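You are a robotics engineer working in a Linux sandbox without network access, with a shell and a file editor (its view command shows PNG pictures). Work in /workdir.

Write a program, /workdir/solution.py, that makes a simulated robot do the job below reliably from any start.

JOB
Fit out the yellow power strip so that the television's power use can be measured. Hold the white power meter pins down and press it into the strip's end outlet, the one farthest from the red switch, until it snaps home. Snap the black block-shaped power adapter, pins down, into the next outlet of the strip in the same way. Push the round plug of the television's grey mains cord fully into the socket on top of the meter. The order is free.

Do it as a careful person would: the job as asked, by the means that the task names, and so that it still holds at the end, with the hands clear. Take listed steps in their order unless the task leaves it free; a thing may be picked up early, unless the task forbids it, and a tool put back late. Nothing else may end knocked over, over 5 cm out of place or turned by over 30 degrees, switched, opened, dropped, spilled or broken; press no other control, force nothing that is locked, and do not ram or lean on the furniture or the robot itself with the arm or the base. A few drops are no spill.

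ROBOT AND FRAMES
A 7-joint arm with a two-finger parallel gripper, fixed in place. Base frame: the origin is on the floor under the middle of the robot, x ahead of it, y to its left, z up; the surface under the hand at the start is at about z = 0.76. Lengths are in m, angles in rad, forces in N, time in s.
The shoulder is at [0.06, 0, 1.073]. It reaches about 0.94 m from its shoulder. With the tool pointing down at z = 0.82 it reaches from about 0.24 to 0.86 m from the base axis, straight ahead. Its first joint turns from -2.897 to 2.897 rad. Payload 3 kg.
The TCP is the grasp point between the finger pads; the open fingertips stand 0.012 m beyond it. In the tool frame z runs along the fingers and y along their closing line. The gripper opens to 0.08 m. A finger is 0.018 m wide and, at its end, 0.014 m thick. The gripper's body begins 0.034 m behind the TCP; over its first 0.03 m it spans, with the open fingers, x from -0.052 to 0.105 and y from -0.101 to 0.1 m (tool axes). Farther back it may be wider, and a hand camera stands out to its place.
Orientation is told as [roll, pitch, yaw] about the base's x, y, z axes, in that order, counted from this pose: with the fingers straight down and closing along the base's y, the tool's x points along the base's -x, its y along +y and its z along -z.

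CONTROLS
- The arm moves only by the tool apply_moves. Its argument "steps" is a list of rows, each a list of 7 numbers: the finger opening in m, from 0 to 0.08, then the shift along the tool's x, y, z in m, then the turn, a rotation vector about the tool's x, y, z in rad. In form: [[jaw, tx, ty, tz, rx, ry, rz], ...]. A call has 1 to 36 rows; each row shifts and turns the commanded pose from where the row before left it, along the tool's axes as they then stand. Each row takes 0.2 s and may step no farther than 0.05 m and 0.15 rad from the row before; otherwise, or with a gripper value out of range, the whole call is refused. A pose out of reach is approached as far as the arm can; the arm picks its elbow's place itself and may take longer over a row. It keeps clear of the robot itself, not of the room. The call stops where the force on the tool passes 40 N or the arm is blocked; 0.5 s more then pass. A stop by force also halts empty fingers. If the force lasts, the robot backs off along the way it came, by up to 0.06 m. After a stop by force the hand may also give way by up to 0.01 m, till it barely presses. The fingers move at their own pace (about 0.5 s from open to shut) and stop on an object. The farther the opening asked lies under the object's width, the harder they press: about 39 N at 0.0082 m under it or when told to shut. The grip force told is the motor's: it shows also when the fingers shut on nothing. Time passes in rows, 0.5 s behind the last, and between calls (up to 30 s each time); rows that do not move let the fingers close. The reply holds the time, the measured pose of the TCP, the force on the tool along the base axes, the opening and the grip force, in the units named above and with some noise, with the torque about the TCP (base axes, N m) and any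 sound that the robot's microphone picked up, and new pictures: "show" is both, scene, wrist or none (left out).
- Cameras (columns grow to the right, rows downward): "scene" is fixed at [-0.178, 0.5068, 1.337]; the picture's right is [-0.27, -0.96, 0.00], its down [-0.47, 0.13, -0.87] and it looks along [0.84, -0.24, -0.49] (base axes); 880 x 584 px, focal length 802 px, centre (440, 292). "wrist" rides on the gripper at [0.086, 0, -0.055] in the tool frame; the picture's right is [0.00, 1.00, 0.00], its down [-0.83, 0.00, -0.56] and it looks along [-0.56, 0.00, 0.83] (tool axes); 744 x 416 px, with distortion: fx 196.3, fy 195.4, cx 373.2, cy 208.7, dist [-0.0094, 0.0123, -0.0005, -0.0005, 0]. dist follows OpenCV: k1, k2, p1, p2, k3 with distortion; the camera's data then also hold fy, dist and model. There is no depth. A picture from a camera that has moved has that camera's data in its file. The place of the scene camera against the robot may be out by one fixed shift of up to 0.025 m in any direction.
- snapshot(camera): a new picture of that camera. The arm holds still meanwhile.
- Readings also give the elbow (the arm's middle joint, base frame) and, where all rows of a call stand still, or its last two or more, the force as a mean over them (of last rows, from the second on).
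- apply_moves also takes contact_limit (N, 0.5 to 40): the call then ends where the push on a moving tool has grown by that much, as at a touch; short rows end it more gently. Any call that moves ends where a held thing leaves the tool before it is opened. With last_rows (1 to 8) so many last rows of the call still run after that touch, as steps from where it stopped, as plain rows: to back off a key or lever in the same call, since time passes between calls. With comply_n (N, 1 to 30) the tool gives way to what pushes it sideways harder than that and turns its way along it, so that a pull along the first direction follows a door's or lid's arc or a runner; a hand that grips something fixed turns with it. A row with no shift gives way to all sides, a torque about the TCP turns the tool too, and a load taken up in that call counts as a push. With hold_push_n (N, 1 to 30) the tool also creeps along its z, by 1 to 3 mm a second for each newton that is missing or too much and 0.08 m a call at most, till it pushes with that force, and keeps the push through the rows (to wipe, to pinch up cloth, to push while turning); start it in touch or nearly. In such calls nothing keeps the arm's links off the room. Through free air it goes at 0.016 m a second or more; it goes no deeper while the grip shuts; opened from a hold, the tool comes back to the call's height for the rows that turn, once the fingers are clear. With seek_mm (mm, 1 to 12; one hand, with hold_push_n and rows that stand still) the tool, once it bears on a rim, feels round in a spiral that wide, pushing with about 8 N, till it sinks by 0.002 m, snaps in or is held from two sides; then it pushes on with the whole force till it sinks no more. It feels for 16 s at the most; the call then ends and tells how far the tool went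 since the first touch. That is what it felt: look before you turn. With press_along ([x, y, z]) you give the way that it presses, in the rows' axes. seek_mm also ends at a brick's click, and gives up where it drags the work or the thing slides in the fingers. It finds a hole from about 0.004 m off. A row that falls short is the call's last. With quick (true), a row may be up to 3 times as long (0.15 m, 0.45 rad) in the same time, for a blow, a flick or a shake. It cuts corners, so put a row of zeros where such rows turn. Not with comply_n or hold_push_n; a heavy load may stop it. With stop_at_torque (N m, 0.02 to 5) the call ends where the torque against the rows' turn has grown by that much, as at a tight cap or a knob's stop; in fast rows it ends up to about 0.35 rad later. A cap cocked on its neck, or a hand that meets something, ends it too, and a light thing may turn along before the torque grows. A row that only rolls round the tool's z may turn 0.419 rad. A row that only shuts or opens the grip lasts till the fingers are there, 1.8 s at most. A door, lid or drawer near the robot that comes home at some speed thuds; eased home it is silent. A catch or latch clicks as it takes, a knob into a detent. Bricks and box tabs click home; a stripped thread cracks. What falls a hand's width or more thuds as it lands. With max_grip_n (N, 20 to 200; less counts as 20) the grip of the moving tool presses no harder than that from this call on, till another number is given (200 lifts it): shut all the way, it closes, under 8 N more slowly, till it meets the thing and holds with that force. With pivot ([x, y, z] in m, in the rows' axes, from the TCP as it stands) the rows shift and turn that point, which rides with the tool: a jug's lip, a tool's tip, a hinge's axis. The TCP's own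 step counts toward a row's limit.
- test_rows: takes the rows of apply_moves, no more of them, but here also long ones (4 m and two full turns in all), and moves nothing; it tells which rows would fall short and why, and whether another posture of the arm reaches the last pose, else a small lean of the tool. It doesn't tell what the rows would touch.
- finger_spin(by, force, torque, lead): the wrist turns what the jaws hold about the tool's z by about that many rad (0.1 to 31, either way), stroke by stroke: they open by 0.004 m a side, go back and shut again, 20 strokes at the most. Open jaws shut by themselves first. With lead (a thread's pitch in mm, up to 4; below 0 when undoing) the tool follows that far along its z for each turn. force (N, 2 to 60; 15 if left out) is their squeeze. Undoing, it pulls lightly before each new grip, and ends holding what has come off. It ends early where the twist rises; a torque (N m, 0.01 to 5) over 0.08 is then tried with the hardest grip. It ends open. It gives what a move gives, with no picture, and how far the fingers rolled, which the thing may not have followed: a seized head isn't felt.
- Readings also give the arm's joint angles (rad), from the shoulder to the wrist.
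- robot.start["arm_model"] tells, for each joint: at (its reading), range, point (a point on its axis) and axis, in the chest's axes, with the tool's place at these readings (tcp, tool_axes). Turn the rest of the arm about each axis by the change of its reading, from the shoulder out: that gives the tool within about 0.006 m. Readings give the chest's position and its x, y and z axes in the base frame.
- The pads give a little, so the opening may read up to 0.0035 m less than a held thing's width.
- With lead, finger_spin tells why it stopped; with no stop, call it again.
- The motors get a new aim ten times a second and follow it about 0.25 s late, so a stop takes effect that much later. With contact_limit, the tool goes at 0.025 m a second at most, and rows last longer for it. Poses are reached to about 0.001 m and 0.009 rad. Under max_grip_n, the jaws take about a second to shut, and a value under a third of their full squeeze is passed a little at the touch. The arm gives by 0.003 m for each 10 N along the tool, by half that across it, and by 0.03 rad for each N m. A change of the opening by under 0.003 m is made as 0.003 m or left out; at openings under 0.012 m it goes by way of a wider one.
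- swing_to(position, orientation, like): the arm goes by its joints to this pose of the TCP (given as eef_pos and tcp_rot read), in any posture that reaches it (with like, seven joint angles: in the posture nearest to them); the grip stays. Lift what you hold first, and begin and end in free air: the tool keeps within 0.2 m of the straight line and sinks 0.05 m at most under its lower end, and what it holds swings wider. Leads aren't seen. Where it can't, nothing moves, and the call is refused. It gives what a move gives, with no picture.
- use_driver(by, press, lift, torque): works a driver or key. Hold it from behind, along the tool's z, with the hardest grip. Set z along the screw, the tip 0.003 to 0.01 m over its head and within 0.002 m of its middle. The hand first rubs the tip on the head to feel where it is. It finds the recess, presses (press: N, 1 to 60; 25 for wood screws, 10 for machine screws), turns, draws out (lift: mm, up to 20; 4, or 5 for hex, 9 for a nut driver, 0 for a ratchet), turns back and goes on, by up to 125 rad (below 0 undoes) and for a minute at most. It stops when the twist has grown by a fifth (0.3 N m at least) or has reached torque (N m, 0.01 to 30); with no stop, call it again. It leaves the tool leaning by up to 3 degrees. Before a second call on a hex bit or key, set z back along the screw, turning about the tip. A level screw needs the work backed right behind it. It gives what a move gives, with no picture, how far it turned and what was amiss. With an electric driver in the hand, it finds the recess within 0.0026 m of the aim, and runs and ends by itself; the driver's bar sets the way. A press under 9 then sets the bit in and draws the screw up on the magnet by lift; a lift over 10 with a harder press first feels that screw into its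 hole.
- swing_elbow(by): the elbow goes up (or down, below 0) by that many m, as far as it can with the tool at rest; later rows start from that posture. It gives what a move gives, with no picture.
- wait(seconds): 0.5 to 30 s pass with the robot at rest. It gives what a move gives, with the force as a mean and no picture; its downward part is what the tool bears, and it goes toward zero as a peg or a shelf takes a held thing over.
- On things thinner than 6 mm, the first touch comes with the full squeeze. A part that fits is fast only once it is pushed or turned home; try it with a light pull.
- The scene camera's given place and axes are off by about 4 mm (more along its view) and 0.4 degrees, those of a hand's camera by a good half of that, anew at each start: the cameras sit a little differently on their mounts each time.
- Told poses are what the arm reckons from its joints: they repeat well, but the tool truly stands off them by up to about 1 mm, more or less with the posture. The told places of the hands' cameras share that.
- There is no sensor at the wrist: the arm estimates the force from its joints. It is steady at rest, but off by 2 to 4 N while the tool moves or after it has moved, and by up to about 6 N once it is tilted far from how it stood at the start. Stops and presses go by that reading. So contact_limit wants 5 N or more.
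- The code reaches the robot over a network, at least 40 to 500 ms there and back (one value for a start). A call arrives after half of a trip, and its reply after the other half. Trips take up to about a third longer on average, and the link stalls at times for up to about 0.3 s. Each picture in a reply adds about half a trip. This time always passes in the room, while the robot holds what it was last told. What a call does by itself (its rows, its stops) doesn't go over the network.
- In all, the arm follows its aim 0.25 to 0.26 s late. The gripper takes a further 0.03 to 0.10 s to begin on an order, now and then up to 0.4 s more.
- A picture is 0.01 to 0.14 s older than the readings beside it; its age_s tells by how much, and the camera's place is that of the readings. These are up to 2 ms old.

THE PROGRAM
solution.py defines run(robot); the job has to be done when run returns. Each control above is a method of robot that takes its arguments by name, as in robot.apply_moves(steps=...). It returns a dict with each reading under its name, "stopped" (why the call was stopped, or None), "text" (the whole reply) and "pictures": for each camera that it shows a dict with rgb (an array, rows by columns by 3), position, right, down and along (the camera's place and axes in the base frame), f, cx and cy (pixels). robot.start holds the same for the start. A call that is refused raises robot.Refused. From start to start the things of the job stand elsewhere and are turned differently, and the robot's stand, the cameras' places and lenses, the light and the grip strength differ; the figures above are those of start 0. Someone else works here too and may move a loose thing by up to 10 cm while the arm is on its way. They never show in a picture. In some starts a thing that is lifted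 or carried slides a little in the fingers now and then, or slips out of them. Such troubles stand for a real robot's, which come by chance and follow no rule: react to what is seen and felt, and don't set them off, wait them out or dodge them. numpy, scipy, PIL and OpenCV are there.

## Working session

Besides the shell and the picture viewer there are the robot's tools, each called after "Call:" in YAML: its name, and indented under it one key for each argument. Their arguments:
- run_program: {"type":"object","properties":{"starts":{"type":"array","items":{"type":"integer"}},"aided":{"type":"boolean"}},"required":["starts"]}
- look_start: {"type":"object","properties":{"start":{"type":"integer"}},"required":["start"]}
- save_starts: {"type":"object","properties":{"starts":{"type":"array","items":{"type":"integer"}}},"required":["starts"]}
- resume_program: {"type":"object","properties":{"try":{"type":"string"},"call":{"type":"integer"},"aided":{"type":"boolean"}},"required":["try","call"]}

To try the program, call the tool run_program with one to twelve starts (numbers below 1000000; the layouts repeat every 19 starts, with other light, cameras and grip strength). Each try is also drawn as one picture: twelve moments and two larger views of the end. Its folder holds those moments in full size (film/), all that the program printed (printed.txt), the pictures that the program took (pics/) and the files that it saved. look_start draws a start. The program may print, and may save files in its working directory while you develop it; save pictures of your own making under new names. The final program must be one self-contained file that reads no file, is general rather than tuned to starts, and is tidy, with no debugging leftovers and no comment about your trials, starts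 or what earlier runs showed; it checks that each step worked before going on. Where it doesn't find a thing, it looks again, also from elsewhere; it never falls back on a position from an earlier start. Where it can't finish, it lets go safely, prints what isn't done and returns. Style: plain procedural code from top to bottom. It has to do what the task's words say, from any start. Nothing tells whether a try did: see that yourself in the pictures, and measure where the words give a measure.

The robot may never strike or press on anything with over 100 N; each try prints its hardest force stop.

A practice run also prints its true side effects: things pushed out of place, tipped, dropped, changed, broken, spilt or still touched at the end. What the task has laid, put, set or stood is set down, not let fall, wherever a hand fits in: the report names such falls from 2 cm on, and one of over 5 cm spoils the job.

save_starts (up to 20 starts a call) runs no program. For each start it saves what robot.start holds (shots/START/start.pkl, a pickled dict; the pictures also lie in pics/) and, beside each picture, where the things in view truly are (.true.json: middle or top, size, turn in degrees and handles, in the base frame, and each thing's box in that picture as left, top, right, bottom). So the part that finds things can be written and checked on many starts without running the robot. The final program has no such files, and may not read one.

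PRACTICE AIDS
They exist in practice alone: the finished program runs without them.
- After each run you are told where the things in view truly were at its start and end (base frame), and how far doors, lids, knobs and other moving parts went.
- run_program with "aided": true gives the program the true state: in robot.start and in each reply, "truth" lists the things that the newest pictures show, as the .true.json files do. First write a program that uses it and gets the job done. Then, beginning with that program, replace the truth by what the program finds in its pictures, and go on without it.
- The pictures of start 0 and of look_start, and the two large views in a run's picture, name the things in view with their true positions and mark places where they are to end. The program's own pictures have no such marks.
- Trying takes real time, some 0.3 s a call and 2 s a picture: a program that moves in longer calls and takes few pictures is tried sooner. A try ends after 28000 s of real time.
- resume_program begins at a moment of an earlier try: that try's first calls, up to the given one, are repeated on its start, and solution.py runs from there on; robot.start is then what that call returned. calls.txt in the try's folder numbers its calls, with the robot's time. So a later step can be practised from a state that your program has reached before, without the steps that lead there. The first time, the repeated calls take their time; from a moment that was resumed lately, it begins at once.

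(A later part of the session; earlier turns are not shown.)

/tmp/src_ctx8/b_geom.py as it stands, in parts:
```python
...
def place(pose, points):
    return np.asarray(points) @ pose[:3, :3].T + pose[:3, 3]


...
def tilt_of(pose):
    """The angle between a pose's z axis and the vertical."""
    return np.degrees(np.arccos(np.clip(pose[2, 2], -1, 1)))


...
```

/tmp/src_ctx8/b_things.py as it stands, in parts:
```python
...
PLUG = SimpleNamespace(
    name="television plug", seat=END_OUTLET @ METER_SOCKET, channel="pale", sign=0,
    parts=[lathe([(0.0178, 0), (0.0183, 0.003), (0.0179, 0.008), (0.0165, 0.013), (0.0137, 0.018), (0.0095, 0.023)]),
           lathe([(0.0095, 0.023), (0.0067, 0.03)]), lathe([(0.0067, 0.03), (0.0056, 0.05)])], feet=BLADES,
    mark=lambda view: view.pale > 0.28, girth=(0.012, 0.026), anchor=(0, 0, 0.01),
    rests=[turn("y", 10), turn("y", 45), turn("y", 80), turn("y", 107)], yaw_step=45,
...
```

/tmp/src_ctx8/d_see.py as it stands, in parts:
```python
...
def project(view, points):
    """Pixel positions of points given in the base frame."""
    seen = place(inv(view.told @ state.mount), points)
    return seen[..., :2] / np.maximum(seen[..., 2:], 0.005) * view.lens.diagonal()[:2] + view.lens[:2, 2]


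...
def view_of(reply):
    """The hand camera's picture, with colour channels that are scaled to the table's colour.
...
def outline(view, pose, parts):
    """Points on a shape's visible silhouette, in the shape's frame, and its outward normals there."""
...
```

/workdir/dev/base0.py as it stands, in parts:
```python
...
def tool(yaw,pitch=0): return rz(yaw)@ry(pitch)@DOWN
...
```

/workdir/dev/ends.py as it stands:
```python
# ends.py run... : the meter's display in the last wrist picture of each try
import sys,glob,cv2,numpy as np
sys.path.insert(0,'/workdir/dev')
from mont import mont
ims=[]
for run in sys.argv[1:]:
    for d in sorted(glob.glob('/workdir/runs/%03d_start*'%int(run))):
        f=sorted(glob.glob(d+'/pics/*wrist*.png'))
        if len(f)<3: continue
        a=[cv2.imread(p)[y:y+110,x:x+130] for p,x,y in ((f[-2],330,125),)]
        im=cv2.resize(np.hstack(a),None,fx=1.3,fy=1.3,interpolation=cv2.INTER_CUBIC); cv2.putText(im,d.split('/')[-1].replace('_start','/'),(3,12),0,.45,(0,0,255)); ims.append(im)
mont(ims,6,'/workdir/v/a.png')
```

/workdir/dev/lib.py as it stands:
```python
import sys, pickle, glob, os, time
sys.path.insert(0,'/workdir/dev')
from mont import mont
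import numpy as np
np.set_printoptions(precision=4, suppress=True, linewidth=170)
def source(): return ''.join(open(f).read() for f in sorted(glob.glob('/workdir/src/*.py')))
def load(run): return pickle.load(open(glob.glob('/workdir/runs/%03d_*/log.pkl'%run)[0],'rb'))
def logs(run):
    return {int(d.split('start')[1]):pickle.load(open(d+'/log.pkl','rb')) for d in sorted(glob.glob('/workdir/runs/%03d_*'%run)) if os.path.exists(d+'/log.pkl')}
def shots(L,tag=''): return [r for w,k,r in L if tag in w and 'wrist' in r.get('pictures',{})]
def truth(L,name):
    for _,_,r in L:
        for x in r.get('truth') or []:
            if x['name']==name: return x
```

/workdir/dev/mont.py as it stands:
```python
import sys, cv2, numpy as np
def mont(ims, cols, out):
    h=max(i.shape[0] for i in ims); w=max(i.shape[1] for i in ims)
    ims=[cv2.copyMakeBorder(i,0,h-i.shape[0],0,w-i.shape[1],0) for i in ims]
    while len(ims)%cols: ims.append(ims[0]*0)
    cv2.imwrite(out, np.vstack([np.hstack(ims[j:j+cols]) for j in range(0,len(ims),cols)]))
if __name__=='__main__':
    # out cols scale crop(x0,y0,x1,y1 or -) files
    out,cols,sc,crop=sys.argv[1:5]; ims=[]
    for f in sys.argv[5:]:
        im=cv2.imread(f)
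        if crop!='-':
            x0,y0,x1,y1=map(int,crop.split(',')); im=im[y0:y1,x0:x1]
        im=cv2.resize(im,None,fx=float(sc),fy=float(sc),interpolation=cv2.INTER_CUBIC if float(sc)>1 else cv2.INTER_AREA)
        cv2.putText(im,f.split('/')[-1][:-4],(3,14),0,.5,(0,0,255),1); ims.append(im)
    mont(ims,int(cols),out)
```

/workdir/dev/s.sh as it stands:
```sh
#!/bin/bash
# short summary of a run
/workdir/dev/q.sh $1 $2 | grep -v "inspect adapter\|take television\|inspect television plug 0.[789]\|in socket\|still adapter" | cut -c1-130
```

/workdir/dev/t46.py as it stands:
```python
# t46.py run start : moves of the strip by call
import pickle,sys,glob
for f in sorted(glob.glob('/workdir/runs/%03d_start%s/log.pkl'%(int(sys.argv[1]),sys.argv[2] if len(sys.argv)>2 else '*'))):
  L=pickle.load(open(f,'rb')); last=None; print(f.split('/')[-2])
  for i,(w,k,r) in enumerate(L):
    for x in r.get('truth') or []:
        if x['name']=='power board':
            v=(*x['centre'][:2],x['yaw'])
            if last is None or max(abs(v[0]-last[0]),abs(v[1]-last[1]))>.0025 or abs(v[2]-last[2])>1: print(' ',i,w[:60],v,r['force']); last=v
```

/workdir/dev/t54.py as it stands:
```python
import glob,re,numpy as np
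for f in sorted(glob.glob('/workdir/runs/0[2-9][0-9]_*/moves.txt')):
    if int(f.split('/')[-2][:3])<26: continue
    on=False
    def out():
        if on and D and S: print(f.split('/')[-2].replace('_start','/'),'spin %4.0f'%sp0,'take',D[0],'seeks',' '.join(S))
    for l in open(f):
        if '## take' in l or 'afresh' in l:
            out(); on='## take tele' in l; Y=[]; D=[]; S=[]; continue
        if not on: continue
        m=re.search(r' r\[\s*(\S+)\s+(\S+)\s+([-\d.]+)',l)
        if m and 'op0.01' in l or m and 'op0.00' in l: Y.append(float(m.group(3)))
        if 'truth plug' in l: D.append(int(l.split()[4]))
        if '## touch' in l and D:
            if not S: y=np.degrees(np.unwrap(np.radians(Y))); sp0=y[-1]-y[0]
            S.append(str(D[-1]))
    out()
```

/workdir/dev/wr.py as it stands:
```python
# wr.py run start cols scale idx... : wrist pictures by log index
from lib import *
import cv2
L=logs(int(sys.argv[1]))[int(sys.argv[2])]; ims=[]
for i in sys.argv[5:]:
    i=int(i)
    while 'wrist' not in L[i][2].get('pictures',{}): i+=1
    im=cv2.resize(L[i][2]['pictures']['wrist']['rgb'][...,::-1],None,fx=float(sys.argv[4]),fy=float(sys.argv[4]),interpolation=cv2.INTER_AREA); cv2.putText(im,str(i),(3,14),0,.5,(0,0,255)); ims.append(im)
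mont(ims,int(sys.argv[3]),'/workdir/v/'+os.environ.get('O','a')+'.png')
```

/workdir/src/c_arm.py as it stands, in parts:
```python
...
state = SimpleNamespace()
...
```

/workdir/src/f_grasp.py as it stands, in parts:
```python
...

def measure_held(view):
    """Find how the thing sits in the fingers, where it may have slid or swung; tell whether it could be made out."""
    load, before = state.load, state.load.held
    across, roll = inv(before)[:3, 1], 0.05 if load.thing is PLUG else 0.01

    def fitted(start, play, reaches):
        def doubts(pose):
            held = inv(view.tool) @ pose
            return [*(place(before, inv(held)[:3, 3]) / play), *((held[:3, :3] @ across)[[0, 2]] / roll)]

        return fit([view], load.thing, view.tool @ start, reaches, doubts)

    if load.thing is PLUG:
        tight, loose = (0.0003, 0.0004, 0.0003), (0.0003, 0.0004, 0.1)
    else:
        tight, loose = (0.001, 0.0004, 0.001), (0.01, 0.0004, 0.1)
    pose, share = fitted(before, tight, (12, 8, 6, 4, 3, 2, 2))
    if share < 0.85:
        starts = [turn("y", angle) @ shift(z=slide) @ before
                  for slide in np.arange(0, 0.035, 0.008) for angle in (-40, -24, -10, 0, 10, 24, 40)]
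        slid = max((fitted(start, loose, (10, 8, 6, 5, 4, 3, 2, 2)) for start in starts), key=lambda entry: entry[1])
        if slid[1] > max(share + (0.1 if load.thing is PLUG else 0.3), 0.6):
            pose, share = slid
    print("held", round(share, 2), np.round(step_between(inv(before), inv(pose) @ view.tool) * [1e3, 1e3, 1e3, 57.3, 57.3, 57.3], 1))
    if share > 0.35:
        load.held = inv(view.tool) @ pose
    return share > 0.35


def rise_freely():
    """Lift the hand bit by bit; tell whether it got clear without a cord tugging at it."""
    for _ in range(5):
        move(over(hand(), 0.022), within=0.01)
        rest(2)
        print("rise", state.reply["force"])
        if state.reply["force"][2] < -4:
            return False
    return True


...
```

Call:
run_program:
  starts: [152,133,146,158,124,114]
  aided: true

```text
start 152: the program ran to its end; ended at 564 s after 273 calls; force stops 0; side effects: none; picture: runs/046_start152/film.png
truly, at the start (base frame, m): second board outlet middle [0.493, 0.57, 0.794], turned -33.0 degrees; right board outlet middle [0.6, 0.5, 0.794], turned -33.0 degrees; television plug middle [0.625, 0.359, 0.783], turned 152.0 degrees; meter outlet middle [0.427, 0.337, 0.82], turned -52.0 degrees; power meter middle [0.409, 0.359, 0.782], turned -52.0 degrees; meter reset key middle [0.416, 0.382, 0.81], slid to -0.0 (shut 0.0, open 0.001); light pen plug middle [0.732, 0.168, 0.767], turned 45.0 degrees; meter mode key middle [0.402, 0.4, 0.804], slid to -0.0 (shut 0.0, open 0.001); light pen middle [0.828, 0.128, 0.767], turned -45.0 degrees
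truly, at the end (base frame, m): television plug middle [0.598, 0.489, 0.857], turned -34.0 degrees; meter outlet middle [0.597, 0.488, 0.838], turned -34.0 degrees; meter reset key middle [0.572, 0.529, 0.84], slid to -0.0 (shut 0.0, open 0.001); meter mode key middle [0.553, 0.542, 0.84], slid to -0.0 (shut 0.0, open 0.001); power meter middle [0.567, 0.509, 0.809], turned -34.0 degrees; power adapter middle [0.488, 0.561, 0.811], turned -35.0 degrees; gamepad plug middle [0.756, 0.521, 0.791], turned -91.0 degrees; power board middle [0.476, 0.573, 0.777], turned -35.0 degrees; console power switch middle [0.862, 0.435, 0.832], slid to 0.012 (shut 0.0, open 0.012); gamepad cord middle [0.772, 0.595, 0.767]; game cartridge middle [0.901, 0.474, 0.828], turned -91.0 degrees; sixteen-bit game console middle [0.891, 0.474, 0.794], turned -91.0 degrees; phono plug middle [0.718, 0.736, 0.765], turned -37.0 degrees; adapter cord middle [0.785, 0.702, 0.771]; phono plug middle [0.731, 0.75, 0.765], turned -27.0 degrees; phono plug middle [0.849, 0.312, 0.765], turned 164.0 degrees
truly, parts that move: meter reset key slides from 0 (shut) to 1 (open) mm: -0 at the start, -0 to -0 on the way, -0 at the end; meter mode key slides from 0 (shut) to 1 (open) mm: -0 at the start, -0 to -0 on the way, -0 at the end; console reset button slides from 0 (shut) to 3 (open) mm: -0 at the start, -0 to -0 on the way, -0 at the end; console power switch slides from 0 (shut) to 12 (open) mm: 12 at the start, 12 to 12 on the way, 12 at the end; power board switch turns from -12 (shut) to 12 (open) degrees: 12 at the start, 12 to 12 on the way, 12 at the end; universal remote mute key slides from 0 (shut) to 1 (open) mm: -0 at the start, -0 to -0 on the way, -0 at the end; universal remote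 louder key slides from 0 (shut) to 1 (open) mm: -0 at the start, -0 to -0 on the way, -0 at the end

start 133: the program ran to its end; ended at 555 s after 293 calls; force stops 0; side effects: none; picture: runs/046_start133/film.png
truly, at the start (base frame, m): second board outlet middle [0.493, 0.57, 0.794], turned -33.0 degrees; right board outlet middle [0.6, 0.5, 0.794], turned -33.0 degrees; television plug middle [0.625, 0.359, 0.783], turned 152.0 degrees; meter outlet middle [0.427, 0.337, 0.82], turned -52.0 degrees; dust brush middle [-0.036, 0.742, 0.778], turned -31.0 degrees; power adapter middle [0.379, 0.506, 0.791], turned -45.0 degrees; meter mode key middle [0.402, 0.4, 0.804], slid to -0.0 (shut 0.0, open 0.001); meter reset key middle [0.416, 0.382, 0.81], slid to -0.0 (shut 0.0, open 0.001); power board switch middle [0.347, 0.664, 0.796], turned to 12.0 degrees (shut -12.0, open 12.0)
truly, at the end (base frame, m): television plug middle [0.604, 0.497, 0.857], turned -34.0 degrees; meter outlet middle [0.603, 0.496, 0.838], turned -35.0 degrees; meter reset key middle [0.579, 0.537, 0.84], slid to -0.0 (shut 0.0, open 0.001); meter mode key middle [0.559, 0.55, 0.84], slid to -0.0 (shut 0.0, open 0.001); power meter middle [0.573, 0.517, 0.809], turned -35.0 degrees; power adapter middle [0.492, 0.565, 0.811], turned -33.0 degrees; gamepad plug middle [0.756, 0.521, 0.791], turned -91.0 degrees; power board middle [0.48, 0.577, 0.777], turned -33.0 degrees; console power switch middle [0.862, 0.435, 0.832], slid to 0.012 (shut 0.0, open 0.012); gamepad cord middle [0.772, 0.595, 0.767]; console reset button middle [0.862, 0.403, 0.831], slid to -0.0 (shut 0.0, open 0.003); game cartridge middle [0.901, 0.474, 0.828], turned -91.0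 degrees; sixteen-bit game console middle [0.891, 0.474, 0.794], turned -91.0 degrees; phono plug middle [0.718, 0.736, 0.765], turned -37.0 degrees; adapter cord middle [0.785, 0.702, 0.771]; power board switch middle [0.349, 0.662, 0.796], turned to 12.0 degrees (shut -12.0, open 12.0)
truly, parts that move: meter mode key slides from 0 (shut) to 1 (open) mm: -0 at the start, -0 to -0 on the way, -0 at the end; meter reset key slides from 0 (shut) to 1 (open) mm: -0 at the start, -0 to -0 on the way, -0 at the end; power board switch turns from -12 (shut) to 12 (open) degrees: 12 at the start, 12 to 12 on the way, 12 at the end; console power switch slides from 0 (shut) to 12 (open) mm: 12 at the start, 12 to 12 on the way, 12 at the end; console reset button slides from 0 (shut) to 3 (open) mm: -0 at the start, -0 to -0 on the way, -0 at the end

start 146: the program ran to its end; ended at 480 s after 286 calls; force stops 0; side effects: none; picture: runs/046_start146/film.png
truly, at the start (base frame, m): second board outlet middle [0.493, 0.57, 0.794], turned -33.0 degrees; right board outlet middle [0.6, 0.5, 0.794], turned -33.0 degrees; television plug middle [0.533, 0.294, 0.786], turned 165.0 degrees; meter outlet middle [0.427, 0.336, 0.82], turned -52.0 degrees; power meter middle [0.409, 0.359, 0.782], turned -52.0 degrees; meter reset key middle [0.416, 0.381, 0.81], slid to -0.0 (shut 0.0, open 0.001); meter mode key middle [0.402, 0.4, 0.804], slid to -0.0 (shut 0.0, open 0.001)
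truly, at the end (base frame, m): television plug middle [0.602, 0.501, 0.858], turned -33.0 degrees; meter outlet middle [0.602, 0.5, 0.838], turned -33.0 degrees; meter reset key middle [0.577, 0.539, 0.84], slid to -0.0 (shut 0.0, open 0.001); meter mode key middle [0.556, 0.552, 0.84], slid to -0.0 (shut 0.0, open 0.001); power meter middle [0.571, 0.519, 0.809], turned -33.0 degrees; power adapter middle [0.49, 0.568, 0.811], turned -33.0 degrees; gamepad plug middle [0.756, 0.521, 0.791], turned -91.0 degrees; power board middle [0.478, 0.58, 0.777], turned -33.0 degrees; console power switch middle [0.862, 0.434, 0.832], slid to 0.012 (shut 0.0, open 0.012); gamepad cord middle [0.772, 0.595, 0.767]; console reset button middle [0.862, 0.402, 0.831], slid to -0.0 (shut 0.0, open 0.003); game cartridge middle [0.901, 0.474, 0.828], turned -91.0 degrees; sixteen-bit game console middle [0.891, 0.474, 0.794], turned -91.0 degrees; phono plug middle [0.719, 0.736, 0.765], turned -37.0 degrees; adapter cord middle [0.785, 0.703, 0.771]; phono plug middle [0.731, 0.75, 0.765], turned -27.0 degrees
truly, parts that move: meter reset key slides from 0 (shut) to 1 (open) mm: -0 at the start, -0 to -0 on the way, -0 at the end; meter mode key slides from 0 (shut) to 1 (open) mm: -0 at the start, -0 to -0 on the way, -0 at the end; console reset button slides from 0 (shut) to 3 (open) mm: -0 at the start, -0 to -0 on the way, -0 at the end; console power switch slides from 0 (shut) to 12 (open) mm: 12 at the start, 12 to 12 on the way, 12 at the end; power board switch turns from -12 (shut) to 12 (open) degrees: 12 at the start, 12 to 12 on the way, 12 at the end; television remote power key slides from 0 (shut) to 1 (open) mm: -0 at the start, -0 to -0 on the way, -0 at the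 end

start 158: the program ran to its end; ended at 455 s after 277 calls; force stops 0; side effects: none; picture: runs/046_start158/film.png
truly, at the start (base frame, m): second board outlet middle [0.458, 0.535, 0.794], turned -33.0 degrees; right board outlet middle [0.565, 0.465, 0.794], turned -33.0 degrees; television plug middle [0.54, 0.33, 0.783], turned 62.0 degrees; meter outlet middle [0.391, 0.301, 0.82], turned -52.0 degrees; meter reset key middle [0.381, 0.346, 0.81], slid to -0.0 (shut 0.0, open 0.001); power meter middle [0.374, 0.323, 0.782], turned -52.0 degrees; meter mode key middle [0.366, 0.364, 0.804], slid to -0.0 (shut 0.0, open 0.001); power adapter middle [0.344, 0.471, 0.791], turned -45.0 degrees; light pen plug middle [0.696, 0.132, 0.767], turned 45.0 degrees; power board middle [0.443, 0.544, 0.777], turned -33.0 degrees; gamepad plug middle [0.72, 0.486, 0.791], turned -91.0 degrees
truly, at the end (base frame, m): television plug middle [0.569, 0.464, 0.857], turned -32.0 degrees; meter outlet middle [0.568, 0.464, 0.838], turned -32.0 degrees; meter reset key middle [0.542, 0.503, 0.84], slid to -0.0 (shut 0.0, open 0.001); meter mode key middle [0.521, 0.516, 0.84], slid to -0.0 (shut 0.0, open 0.001); power meter middle [0.537, 0.483, 0.809], turned -32.0 degrees; power adapter middle [0.456, 0.532, 0.811], turned -33.0 degrees; gamepad plug middle [0.72, 0.486, 0.791], turned -91.0 degrees; power board middle [0.443, 0.544, 0.777], turned -33.0 degrees; console power switch middle [0.827, 0.399, 0.832], slid to 0.012 (shut 0.0, open 0.012); gamepad cord middle [0.737, 0.559, 0.767]; console reset button middle [0.826, 0.367, 0.831], slid to -0.0 (shut 0.0, open 0.003); game cartridge middle [0.866, 0.438, 0.828], turned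 -91.0 degrees; sixteen-bit game console middle [0.856, 0.438, 0.794], turned -91.0 degrees; phono plug middle [0.683, 0.7, 0.765], turned -37.0 degrees; adapter cord middle [0.748, 0.668, 0.771]; phono plug middle [0.696, 0.715, 0.765], turned -27.0 degrees
truly, parts that move: meter reset key slides from 0 (shut) to 1 (open) mm: -0 at the start, -0 to -0 on the way, -0 at the end; meter mode key slides from 0 (shut) to 1 (open) mm: -0 at the start, -0 to -0 on the way, -0 at the end; power board switch turns from -12 (shut) to 12 (open) degrees: 12 at the start, 12 to 12 on the way, 12 at the end; console power switch slides from 0 (shut) to 12 (open) mm: 12 at the start, 12 to 12 on the way, 12 at the end; console reset button slides from 0 (shut) to 3 (open) mm: -0 at the start, -0 to -0 on the way, -0 at the end; universal remote mute key slides from 0 (shut) to 1 (open) mm: -0 at the start, -0 to -0 on the way, -0 at the end; universal remote louder key slides from 0 (shut) to 1 (open) mm: -0 at the start, -0 to -0 on the way, -0 at the end

start 124: the program ran to its end; ended at 540 s after 308 calls; force stops 0; side effects: none; picture: runs/046_start124/film.png
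truly, at the start (base frame, m): second board outlet middle [0.458, 0.535, 0.794], turned -33.0 degrees; right board outlet middle [0.565, 0.465, 0.794], turned -33.0 degrees; television plug middle [0.474, 0.344, 0.793], turned -153.0 degrees; meter outlet middle [0.396, 0.302, 0.82], turned -50.0 degrees; meter reset key middle [0.384, 0.346, 0.81], slid to -0.0 (shut 0.0, open 0.001); meter mode key middle [0.369, 0.364, 0.804], slid to -0.0 (shut 0.0, open 0.001); power meter middle [0.378, 0.323, 0.782], turned -50.0 degrees; power adapter middle [0.344, 0.471, 0.791], turned -45.0 degrees; power board middle [0.443, 0.544, 0.777], turned -33.0 degrees; light pen plug middle [0.696, 0.132, 0.767], turned 45.0 degrees
truly, at the end (base frame, m): television plug middle [0.567, 0.459, 0.857], turned -33.0 degrees; meter outlet middle [0.567, 0.46, 0.838], turned -33.0 degrees; meter reset key middle [0.542, 0.499, 0.84], slid to -0.0 (shut 0.0, open 0.001); meter mode key middle [0.521, 0.512, 0.84], slid to -0.0 (shut 0.0, open 0.001); power meter middle [0.537, 0.479, 0.809], turned -33.0 degrees; power adapter middle [0.456, 0.529, 0.811], turned -33.0 degrees; gamepad plug middle [0.72, 0.486, 0.791], turned -91.0 degrees; power board middle [0.444, 0.541, 0.777], turned -33.0 degrees; console power switch middle [0.827, 0.399, 0.832], slid to 0.012 (shut 0.0, open 0.012); gamepad cord middle [0.737, 0.559, 0.767]; console reset button middle [0.826, 0.367, 0.831], slid to -0.0 (shut 0.0, open 0.003); game cartridge middle [0.866, 0.438, 0.828], turned -91.0 degrees; sixteen-bit game console middle [0.856, 0.438, 0.794], turned -91.0 degrees; phono plug middle [0.683, 0.7, 0.765], turned -37.0 degrees; adapter cord middle [0.749, 0.666, 0.771]; phono plug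 middle [0.696, 0.715, 0.765], turned -27.0 degrees
truly, parts that move: meter reset key slides from 0 (shut) to 1 (open) mm: -0 at the start, -0 to -0 on the way, -0 at the end; meter mode key slides from 0 (shut) to 1 (open) mm: -0 at the start, -0 to -0 on the way, -0 at the end; power board switch turns from -12 (shut) to 12 (open) degrees: 12 at the start, 12 to 12 on the way, 12 at the end; console power switch slides from 0 (shut) to 12 (open) mm: 12 at the start, 12 to 12 on the way, 12 at the end; console reset button slides from 0 (shut) to 3 (open) mm: -0 at the start, -0 to -0 on the way, -0 at the end

start 114: the program ran to its end; ended at 855 s after 411 calls; force stops 0; side effects: none; picture: runs/046_start114/film.png
truly, at the start (base frame, m): second board outlet middle [0.493, 0.57, 0.794], turned -33.0 degrees; right board outlet middle [0.6, 0.5, 0.794], turned -33.0 degrees; television plug middle [0.626, 0.359, 0.783], turned 152.0 degrees; meter outlet middle [0.427, 0.336, 0.82], turned -52.0 degrees; meter reset key middle [0.416, 0.381, 0.81], slid to -0.0 (shut 0.0, open 0.001); power meter middle [0.409, 0.359, 0.782], turned -52.0 degrees; meter mode key middle [0.402, 0.4, 0.804], slid to -0.0 (shut 0.0, open 0.001); power adapter middle [0.379, 0.506, 0.791], turned -45.0 degrees; light pen plug middle [0.732, 0.168, 0.767], turned 45.0 degrees
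truly, at the end (base frame, m): television plug middle [0.603, 0.499, 0.857], turned -33.0 degrees; meter outlet middle [0.603, 0.498, 0.838], turned -33.0 degrees; meter reset key middle [0.577, 0.538, 0.84], slid to -0.0 (shut 0.0, open 0.001); meter mode key middle [0.557, 0.551, 0.84], slid to -0.0 (shut 0.0, open 0.001); power meter middle [0.572, 0.518, 0.809], turned -33.0 degrees; power adapter middle [0.491, 0.567, 0.811], turned -33.0 degrees; gamepad plug middle [0.756, 0.521, 0.791], turned -91.0 degrees; power board middle [0.479, 0.579, 0.777], turned -33.0 degrees; console power switch middle [0.862, 0.434, 0.832], slid to 0.012 (shut 0.0, open 0.012); gamepad cord middle [0.772, 0.595, 0.767]; console reset button middle [0.862, 0.402, 0.831], slid to -0.0 (shut 0.0, open 0.003); game cartridge middle [0.901, 0.474, 0.828], turned -91.0 degrees; sixteen-bit game console middle [0.891, 0.474, 0.794], turned -91.0 degrees; phono plug middle [0.719, 0.736, 0.765], turned -37.0 degrees; adapter cord middle [0.785, 0.701, 0.771]; phono plug middle [0.731, 0.75, 0.765], turned -27.0 degrees
truly, parts that move: meter reset key slides from 0 (shut) to 1 (open) mm: -0 at the start, -0 to -0 on the way, -0 at the end; meter mode key slides from 0 (shut) to 1 (open) mm: -0 at the start, -0 to -0 on the way, -0 at the end; power board switch turns from -12 (shut) to 12 (open) degrees: 12 at the start, 12 to 12 on the way, 12 at the end; console power switch slides from 0 (shut) to 12 (open) mm: 12 at the start, 12 to 12 on the way, 12 at the end; console reset button slides from 0 (shut) to 3 (open) mm: -0 at the start, -0 to -0 on the way, -0 at the end
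```

```bash
cd /workdir/dev; ./s.sh 046; python3 t46.py 046; python3 t54.py | tail -8; python3 ends.py 046
```

```text
=== 046_start114
202 inspect television plug 0.52 [0.756 0.526 0.786] 40 0.001
214 inspect television plug 0.39 [0.755 0.521 0.797] 16 0.01
244 twist 2 0.72 11.53 3.48 yaw 160 dyaw 8
253 held 0.95 [-0.3 0.1 -5.5 -1.7 -6.5 0.6]
265 held 0.39 [0.1 -0.3 0.3 -0.8 -26.7 1.5]
265 Starting afresh: the television plug has swung in the fingers.
268 held 0.71 [-0. 0.1 -0.2 0.3 25.7 -1.6]
346 twist 2 0.69 10.66 2.59 yaw 147 dyaw 1
355 held 0.9 [0.3 -0. -6. -1.6 -6.9 0.5]
365 held 0.42 [0.1 0.1 0.3 1.4 -16.8 -1.9]
367 held 0.27 [0.1 0.2 0.1 0.3 -8.6 -1.9]
369 held 0.53 [0.2 -0. 0.1 -1.1 14.9 1.4]
=== 046_start124
124 take power meter yaw 130.0 lean 15 theta 0 crowd 3
247 twist 7 0.72 3.36 1.32 yaw -150 dyaw 0
266 held 0.42 [-0. 0. -0. -0.7 -0.2 -0.1]
275 seek failed dyaw -0 tilt 1/1
=== 046_start133
130 held 0.94 [3.7 -0.4 -11.9 -0.8 -4.3 1.4]
213 twist 2 0.72 10.71 2.37 yaw 159 dyaw 6
234 held 0.63 [0.4 -0.1 0.4 -0.7 -10.7 1.3]
240 held 0.32 [-0. -0.1 -0. -0.5 -12.6 1.2]
248 seek failed dyaw 6 tilt 9/3
256 held 0.51 [-0.1 0. -0. 1.4 11.5 -0.4]
=== 046_start146
220 twist 2 0.65 10.27 2.55 yaw 176 dyaw 11
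=== 046_start152
142 seek failed 
179 STRIP (array([0.595, 0.491]), np.float64(-34.8))
211 twist 2 0.71 12.34 3.9 yaw 156 dyaw 3
=== 046_start158
50 held 0.93 [-3.5 -0.7 -11.6 0.8 1.2 -1.5]
128 held 0.92 [3.2 0.2 -14.4 -0.5 1.3 1.4]
213 twist 2 0.64 10.41 2.55 yaw 62 dyaw 2
222 held 0.87 [0.1 -0.2 -6.2 -1. -0.7 0.9]
232 held 0.49 [0.1 0. 0.1 0.7 10. -0.8]
234 held 0.33 [-0.1 0.1 -0.2 -3. -28.9 2.6]
046_start114
  3 travel<look<inspect_strip<inspect_strip<inspect<find (0.479, 0.579, -33.0) [0.2, -0.9, -0.1]
046_start124
  0 start (0.443, 0.544, -33.0) [0.0, 0.0, 0.0]
  148 feel_in<insert<advance<plug_in (0.444, 0.541, -33.0) [-0.7, -3.6, 0.1]
046_start133
  3 travel<look<inspect_strip<inspect_strip<inspect<find (0.478, 0.579, -33.0) [-0.5, 0.6, 0.5]
046_start146
  5 travel<look<guesses_for<find<advance<plug_in (0.479, 0.579, -33.0) [0.7, 1.9, 0.0]
046_start152
  5 travel<look<guesses_for<find<advance<plug_in (0.478, 0.579, -33.0) [0.1, -1.3, -0.4]
  142 feel_in<insert<advance<plug_in (0.476, 0.573, -35.0) [3.5, 3.7, 7.0]
046_start158
  0 start (0.443, 0.544, -33.0) [0.0, 0.0, 0.0]
045/158 spin -120 take 1 seeks -35 -35 -30 -46 -26 -51 -18
045/158 spin -128 take -2 seeks -3 -5
046/114 spin -205 take 3 seeks 2
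046/124 spin  117 take 0 seeks 0
046/133 spin -222 take 2 seeks 6 2
046/146 spin -216 take 4 seeks 0
046/152 spin -214 take 2 seeks 0
046/158 spin -117 take 6 seeks 4
```

```bash
cd /workdir/dev; grep -A1 "## held 0.[0-6]" ../runs/046_start{114,158,133}/moves.txt | grep -v "^--" | sed 's/.*runs.046_//; s/moves.txt//; s/  */ /g' | cut -c1-120; cat t37.py | head -50; O=a python3 wr.py 46 114 3 0.6 263 265 268 365 367 369
```

```text
start114/: ## held 0.67 [ 0.4 -0.1 0.4 1.6 -3.3 -1.5]
start114/- ## truth plug: dyaw 3 tilt 9/8 d [ 2. -0. -2.]
start114/: ## held 0.39 [ 0.1 -0.3 0.3 -0.8 -26.7 1.5]
start114/- ## truth plug: dyaw 0 tilt 5/29 d [-11. -0. 1.]
start114/: ## held 0.57 [ 0.3 -0.1 0.1 0.9 -4.2 -1.3]
start114/- ## truth plug: dyaw 2 tilt 9/6 d [ 1. 0. -0.]
start114/: ## held 0.42 [ 0.1 0.1 0.3 1.4 -16.8 -1.9]
start114/- ## truth plug: dyaw -0 tilt 6/18 d [-8. -1. 0.]
start114/: ## held 0.27 [ 0.1 0.2 0.1 0.3 -8.6 -1.9]
start114/- ## truth plug: dyaw 0 tilt 4/11 d [-7. -0. -0.]
start114/: ## held 0.53 [ 0.2 -0. 0.1 -1.1 14.9 1.4]
start114/- ## truth plug: dyaw 2 tilt 10/12 d [ 0. 1. -0.]
start114/: ## held 0.51 [ 0. -0.1 -0.1 0.6 -0.2 0.4]
start114/- ## truth plug: dyaw 2 tilt 2/4 d [ 0. 0. -0.]
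start114/: ## held 0.47 [ 0.2 -0.1 0.1 0.1 -3.3 0.2]
start114/- ## truth plug: dyaw 2 tilt 2/3 d [-1. -0. -0.]
start114/: ## held 0.47 [ 0.1 -0. 0. 0.2 0.7 -0.4]
start114/- ## truth plug: dyaw 2 tilt 1/0 d [-0. 1. -0.]
start158/: ## held 0.5 [ 0.2 -0. 0.2 -1.9 -8.8 0.1]
start158/- ## truth plug: dyaw 1 tilt 11/16 d [-5. -0. 1.]
start158/: ## held 0.47 [-0.2 -0.1 -0.3 0.7 -0.6 1.2]
start158/- ## truth plug: dyaw 3 tilt 8/10 d [-6. -0. 1.]
start158/: ## held 0.49 [ 0.1 0. 0.1 0.7 10. -0.8]
start158/- ## truth plug: dyaw 3 tilt 9/8 d [-0. -0. 1.]
start158/: ## held 0.33 [ -0.1 0.1 -0.2 -3. -28.9 2.6]
start158/- ## truth plug: dyaw 4 tilt 4/2 d [-1. 0. 1.]
start158/: ## held 0.53 [-0.3 0.3 -0.4 0.4 0.1 -0.6]
start158/- ## truth plug: dyaw 4 tilt 2/1 d [-0. 0. -0.]
start158/: ## held 0.59 [-0.2 0.2 -0.2 0.2 1.1 -0.4]
start158/- ## truth plug: dyaw 4 tilt 2/1 d [ 0. -0. 0.]
start133/: ## held 0.59 [-0.1 0.2 -0.1 0.1 -0.3 0.4]
start133/- ## truth plug: dyaw 6 tilt 8/7 d [-1. 0. -0.]
start133/: ## held 0.63 [ 0.4 -0.1 0.4 -0.7 -10.7 1.3]
start133/- ## truth plug: dyaw 6 tilt 5/11 d [-6. 0. 0.]
start133/: ## held 0.57 [-0.4 0.1 -0.3 1.2 9.5 -0.6]
start133/- ## truth plug: dyaw 6 tilt 9/5 d [-2. -0. 0.]
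start133/: ## held 0.62 [ 0.1 0.2 -0.1 -0.3 -4. 0.2]
start133/- ## truth plug: dyaw 6 tilt 7/3 d [-4. 1. -1.]
start133/: ## held 0.32 [ -0. -0.1 -0. -0.5 -12.6 1.2]
start133/- ## truth plug: dyaw 7 tilt 9/0 d [-4. 0. -1.]
start133/: ## held 0.48 [0.1 0. 0. 0.2 3.1 0.1]
start133/- ## truth plug: dyaw 6 tilt 9/3 d [-2. -0. 0.]
start133/: ## held 0.46 [ 0.1 -0.1 0.2 -0.4 -2.6 1. ]
start133/- ## truth plug: dyaw 2 tilt 16/3 d [-7. 1. -1.]
start133/: ## held 0.51 [-0.1 0. -0. 1.4 11.5 -0.4]
start133/- ## truth plug: dyaw 2 tilt 19/12 d [-1. 0. 0.]
from t35 import *
import t35
from multiprocessing import Pool
E=collect(range(19,int(sys.argv[1])+1))
def one(j):
    d,i,k,r,t=E[j]; state.mount=k['mount']; view=view_of(r); out=[]
    t35.print=lambda *a:out.append(a)
    state.load=SimpleNamespace(thing=N[k['thing']],held=k['before']); measure_held(view)
    return d,i,k['thing'],out[0][1],err(k['thing'],view.tool@k['before'],t),err(k['thing'],view.tool@state.load.held,t)
R=Pool(8).map(one,range(len(E)))
for name in TN:
    A=np.array([(x[3],*x[4],*x[5]) for x in R if x[2]==name and (x[0],x[1]>52 and x[1]<200)!=('028_start8',True)])
    print(name,len(A),'share pct',np.percentile(A[:,0],[1,10,50]),'pos',np.percentile(A[:,3],[50,90,99]),'tilt',np.percentile(abs(A[:,4]),[50,90,99]))
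for x in R:
    if (x[5][0]>4 or abs(x[5][1])>5.5) and (x[0],x[1]>52 and x[1]<200)!=('028_start8',True): print(*x[:4],np.round(x[4]),np.round(x[5]))
```

View /workdir/v/a.png

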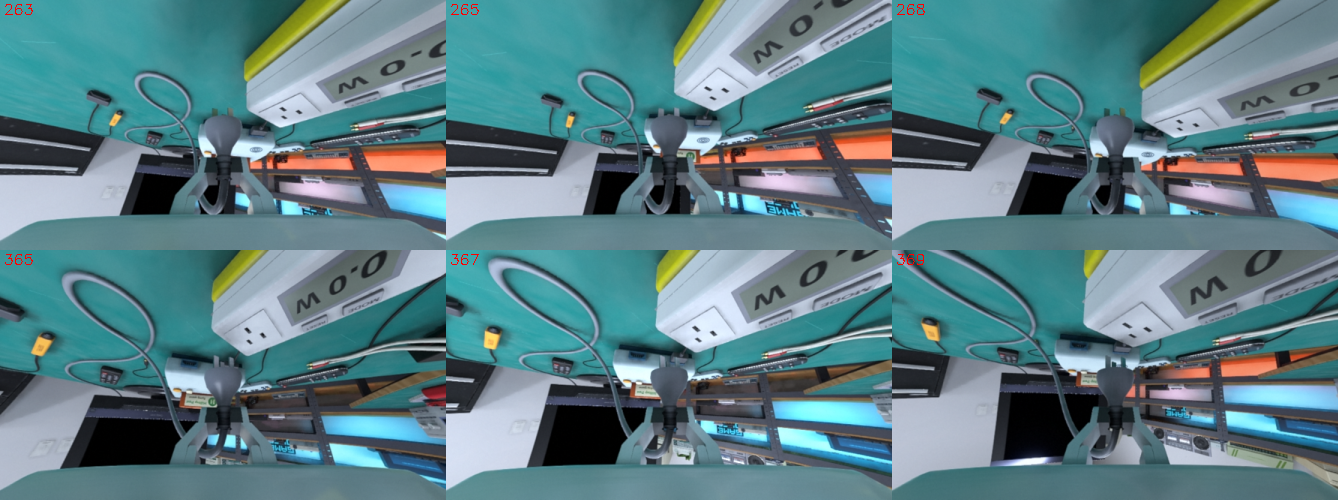

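```bash
cd /workdir/dev; cat t35.py | head -40; du -sh ../runs; ls -la /tmp/*.pkl | head -20; free -g
```

```text
from lib import *
exec(source())
N={t.name:t for t in THINGS}; TN={'adapter':'power adapter','power meter':'power meter','television plug':'television plug'}
CEN={'adapter':(0,-0.0026,0.015),'power meter':(-0.0341,0,0.0137),'television plug':(0,0,.017)}
def err(name,pose,t): return norm(place(pose,CEN[name])-t['centre'])*1e3, tilt_of(pose)-t.get('tilt',0)
def collect(runs):
    out=[]
    for run in runs:
        for d in sorted(glob.glob('/workdir/runs/%03d_*'%run)):
            if not os.path.exists(d+'/log.pkl'): continue
            f='/tmp/held_%s.pkl'%os.path.basename(d)
            if not os.path.exists(f):
                L=pickle.load(open(d+'/log.pkl','rb')); E=[]
                for i,(w,k,r) in enumerate(L):
                    if w.startswith('held') and 'before' in k:
                        t=[x for x in r.get('truth') or [] if x['name']==TN[k['thing']]]
                        if t: E.append((os.path.basename(d),i,k,r,t[0]))
                pickle.dump(E,open(f,'wb'))
            out+=pickle.load(open(f,'rb'))
    return out
if __name__=='__main__':
    E=collect(range(19,29)); print(len(E)); prev=None; big=[]
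    for j,(d,i,k,r,t) in enumerate(E):
        e=err(k['thing'],tool_of(r)@k['before'],t)
        c=place(inv(tool_of(r)),t['centre'])
        same=prev is not None and prev[0]==d and prev[1]==k['thing'] and i-prev[2]<8
        moved=norm(c-prev[3])*1e3 if same else e[0]
        if moved>4: print(d,i,k['thing'],'moved %.0f'%moved,'err before %.0f %.0f'%e,np.round((c-place(k['before'],CEN[k['thing']]))*1e3),'next' if same else 'first','op',r['opening'])
        prev=(d,k['thing'],i,c)
12G	../runs
-rw-r--r-- 1 agent agent         5 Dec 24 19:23 /tmp/held_019_start1.pkl
-rw-r--r-- 1 agent agent         5 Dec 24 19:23 /tmp/held_019_start2.pkl
-rw-r--r-- 1 agent agent         5 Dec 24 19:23 /tmp/held_020_start2.pkl
-rw-r--r-- 1 agent agent   5598518 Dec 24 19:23 /tmp/held_021_start2.pkl
-rw-r--r-- 1 agent agent   6531558 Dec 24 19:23 /tmp/held_021_start3.pkl
-rw-r--r-- 1 agent agent   8397569 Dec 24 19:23 /tmp/held_021_start4.pkl
-rw-r--r-- 1 agent agent   4665519 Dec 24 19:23 /tmp/held_021_start5.pkl
-rw-r--r-- 1 agent agent   1866091 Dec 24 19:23 /tmp/held_022_start2.pkl
-rw-r--r-- 1 agent agent         5 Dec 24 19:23 /tmp/held_023_start6.pkl
-rw-r--r-- 1 agent agent         5 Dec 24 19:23 /tmp/held_023_start7.pkl
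-rw-r--r-- 1 agent agent  48520228 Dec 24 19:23 /tmp/held_024_start6.pkl
-rw-r--r-- 1 agent agent  40122462 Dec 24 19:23 /tmp/held_024_start8.pkl
-rw-r--r-- 1 agent agent  13996280 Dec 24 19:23 /tmp/held_025_start10.pkl
-rw-r--r-- 1 agent agent  27058906 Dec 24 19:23 /tmp/held_025_start13.pkl
-rw-r--r-- 1 agent agent  28925909 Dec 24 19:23 /tmp/held_025_start16.pkl
-rw-r--r-- 1 agent agent  36391564 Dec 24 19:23 /tmp/held_025_start17.pkl
-rw-r--r-- 1 agent agent  20527688 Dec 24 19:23 /tmp/held_025_start4.pkl
-rw-r--r-- 1 agent agent  23328539 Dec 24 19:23 /tmp/held_025_start9.pkl
-rw-r--r-- 1 agent agent  21461308 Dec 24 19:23 /tmp/held_026_start10.pkl
-rw-r--r-- 1 agent agent  82111967 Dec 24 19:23 /tmp/held_026_start16.pkl
               total        used        free      shared  buff/cache   available
Mem:               3           0           2           0           0           3
Swap:              0           0           0
```

```bash
cd /workdir/dev; cat > t57.py <<'E'
# chained in-hand plug fits against truth
from lib import *
from multiprocessing import Pool
exec(source()); 
if len(sys.argv)>1 and sys.argv[1]!='-': exec(open(sys.argv[1]).read())
_p=print
def entries(d):
    f='/tmp/plugheld_%s.pkl'%os.path.basename(d)
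    if not os.path.exists(f):
        L=pickle.load(open(d+'/log.pkl','rb')); E=[]; fresh=True
        for i,(w,k,r) in enumerate(L):
            if 'set_jaw<take' in w or 'swing_upright' in w: fresh=True
            if w.startswith('held') and k.get('thing')=='television plug':
                t=[x for x in r.get('truth') or [] if x['name']=='television plug']
                if t: E.append((i,k,r,t[0],fresh)); fresh=False
        pickle.dump(E,open(f,'wb'))
    return pickle.load(open(f,'rb'))
def one(d):
    global print
    R=[]; out=[]; print=lambda *a:out.append(a)
    for i,k,r,t,fresh in entries(d):
        state.mount=k['mount']; view=view_of(r)
        if fresh: state.load=SimpleNamespace(thing=PLUG,held=k['before'])
        ok=measure_held(view); pose=view.tool@state.load.held
        R.append((os.path.basename(d),i,out[-1][1],ok,norm(place(pose,(0,0,.017))-t['centre'])*1e3,tilt_of(pose)-t.get('tilt',0),out[-1][2][4]))
    return R
D=[d for d in sorted(glob.glob('/workdir/runs/0*')) if int(os.path.basename(d)[:3])>=28 and os.path.exists(d+'/log.pkl')]
R=sum(Pool(2).map(one,D,1),[])
A=np.array([x[2:] for x in R],float)
_p(len(A),'notok',(A[:,1]==0).sum(),'share',np.percentile(A[:,0],[1,10,50]).round(2),'pos',np.percentile(A[:,2],[50,90,97,99]).round(1),'tilt',np.percentile(abs(A[:,3]),[50,90,97,99]).round(1))
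last=None
for x in R:
    if x[4]>4.2 or abs(x[5])>7:
        if x[0]!=last: _p('\n'+x[0],end=': ')
        last=x[0]; _p('%d(%.2f %.0fmm %.0f)'%(x[1],x[2],x[4],x[5]),end=' ')
_p()
E
time python3 t57.py
```

```text
651 notok 8 share [0.34 0.54 0.74] pos [1.4 2.7 6.3 7.7] tilt [ 1.1  4.9 12.8 19.8]

030_start114: 259(0.85 6mm 1) 445(0.72 2mm 9) 496(0.78 2mm 9) 551(0.63 2mm 7) 602(0.73 2mm 9) 604(0.63 2mm 9) 
030_start118: 283(0.83 4mm 14) 
030_start121: 220(0.62 2mm 7) 222(0.69 5mm 3) 
030_start127: 283(0.77 3mm 7) 285(0.82 2mm 7) 383(0.81 8mm -6) 385(0.54 8mm -5) 387(0.54 8mm -5) 389(0.64 7mm -5) 391(0.65 7mm -3) 461(0.90 8mm 16) 
034_start114: 92(0.08 15mm 62) 94(0.80 7mm 34) 96(0.65 7mm 33) 98(0.72 6mm 34) 100(0.73 6mm 33) 102(0.81 7mm 20) 104(0.81 8mm 16) 106(0.84 7mm 14) 108(0.82 7mm 14) 110(0.84 8mm 14) 112(0.84 6mm 18) 114(0.62 6mm 18) 116(0.52 6mm 19) 118(0.62 6mm 20) 120(0.60 6mm 18) 122(0.64 6mm 19) 
036_start123: 248(0.73 4mm 7) 
036_start124: 323(0.36 6mm -7) 
038_start114: 340(0.75 3mm -9) 351(0.53 2mm -10) 
045_start150: 251(0.84 2mm -7) 
045_start158: 341(0.63 6mm -1) 357(0.88 2mm 7) 359(0.88 1mm 10) 361(0.86 2mm 10) 363(0.88 2mm 9) 
046_start114: 259(0.76 4mm 1) 265(0.39 11mm 24) 365(0.42 8mm 12) 367(0.27 7mm 7) 
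046_start133: 234(0.63 6mm 6) 240(0.32 4mm -9) 254(0.46 7mm -13) 256(0.51 1mm -7) 
046_start158: 228(0.50 6mm 5) 230(0.47 6mm 2) 
real	2m24.743s
user	4m37.278s
sys	0m4.320s
```

```bash
cd /workdir/dev; python3 - <<'E'
s=open('/workdir/src/f_grasp.py').read()
i=s.index('def measure_held'); j=s.index('def rise_freely')
f=s[i:j]
a=f.replace("    pose, share = fitted(before, tight, (12, 8, 6, 4, 3, 2, 2))\n",
"""    pose, share = fitted(before, tight, (3, 2, 2))
    moved = fitted(before, tight, (12, 8, 6, 4, 3, 2, 2))
    if moved[1] > share + 0.03:
        pose, share = moved
""")
open('/tmp/va.py','w').write(a)
E
time python3 t57.py /tmp/va.py
```

```text
651 notok 4 share [0.4  0.54 0.74] pos [1.3 2.6 7.  7.9] tilt [ 1.1  4.6 11.1 15.2]

030_start114: 259(0.86 6mm 1) 445(0.77 2mm 8) 496(0.78 2mm 7) 551(0.66 2mm 8) 602(0.76 2mm 9) 
030_start118: 283(0.83 4mm 14) 
030_start121: 220(0.62 2mm 7) 222(0.69 5mm 3) 
030_start127: 283(0.77 3mm 7) 285(0.84 2mm 7) 383(0.81 8mm -6) 385(0.54 8mm -5) 387(0.55 8mm -5) 389(0.66 7mm -5) 391(0.67 7mm -3) 461(0.90 8mm 16) 
034_start114: 92(0.03 15mm 62) 94(0.81 7mm 34) 96(0.67 7mm 33) 98(0.76 6mm 34) 100(0.78 6mm 33) 102(0.81 7mm 18) 104(0.80 8mm 14) 106(0.84 7mm 13) 108(0.75 8mm 13) 110(0.84 8mm 12) 112(0.79 8mm 12) 114(0.60 8mm 12) 116(0.50 8mm 13) 118(0.60 7mm 13) 120(0.64 8mm 11) 122(0.64 8mm 11) 
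036_start123: 248(0.73 4mm 7) 
038_start114: 340(0.76 3mm -9) 351(0.54 2mm -11) 
045_start150: 251(0.85 2mm -7) 
045_start158: 341(0.64 6mm -1) 357(0.88 2mm 8) 359(0.88 2mm 10) 361(0.86 2mm 10) 363(0.86 2mm 10) 
046_start114: 259(0.76 4mm 1) 365(0.41 8mm 12) 367(0.24 7mm 7) 
046_start133: 234(0.63 6mm 6) 254(0.46 6mm -15) 
real	2m21.380s
user	4m35.550s
sys	0m1.565s
```

```bash
cd /workdir/dev; cat > t58.py <<'E'
from lib import *
exec(source())
if sys.argv[1]!='-': exec(open(sys.argv[1]).read())
ims=[]
for spec in sys.argv[2:]:
    d,idx=spec.split(':'); E=pickle.load(open('/tmp/plugheld_%s.pkl'%d,'rb'))
    for i,k,r,t,fresh in E:
        if str(i) not in idx.split(','): continue
        state.mount=k['mount']; view=view_of(r); state.load=SimpleNamespace(thing=PLUG,held=k['before']); measure_held(view)
        c=project(view,place(view.tool@k['before'],(0,0,.017))); Z=3; x0,y0=int(c[0]-50),int(c[1]-50)
        for base in (view.rgb[...,::-1].clip(0,255).astype(np.uint8),cv2.cvtColor(np.uint8(np.clip(view.pale*200,0,255)),cv2.COLOR_GRAY2BGR)):
            im=cv2.resize(base[y0:y0+100,x0:x0+100],None,fx=Z,fy=Z,interpolation=cv2.INTER_CUBIC)
            for held,col in ((k['before'],(0,255,255)),(state.load.held,(0,0,255))):
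                p,_=outline(view,view.tool@held,PLUG.parts)
                for q in project(view,place(view.tool@held,p))[::2]: cv2.circle(im,(int((q[0]-x0+.5)*Z),int((q[1]-y0+.5)*Z)),1,col,-1)
            q=project(view,np.array(t['centre'])); cv2.circle(im,(int((q[0]-x0+.5)*Z),int((q[1]-y0+.5)*Z)),3,(0,255,0),-1)
            cv2.putText(im,d[-7:]+' %d'%i,(3,14),0,.5,(0,0,255)); ims.append(im)
mont(ims,4,'/workdir/v/a.png')
E
python3 t58.py /tmp/va.py 046_start114:265,365 046_start133:234,240,254 046_start158:228
```

```text
held 0.52 [ 0.  -0.2  0.1  0.8  0.1  0.5]
held 0.42 [  0.1   0.1   0.3   1.4 -16.8  -1.9]
held 0.63 [  0.4  -0.1   0.4  -0.7 -10.7   1.3]
held 0.48 [-0.  -0.  -0.   0.7  3.9  0.2]
held 0.47 [ 0.2 -0.1  0.2 -0.3 -2.3  1. ]
held 0.61 [ 0.1  0.1 -0.1 -0.4 -0.2 -0.3]
```

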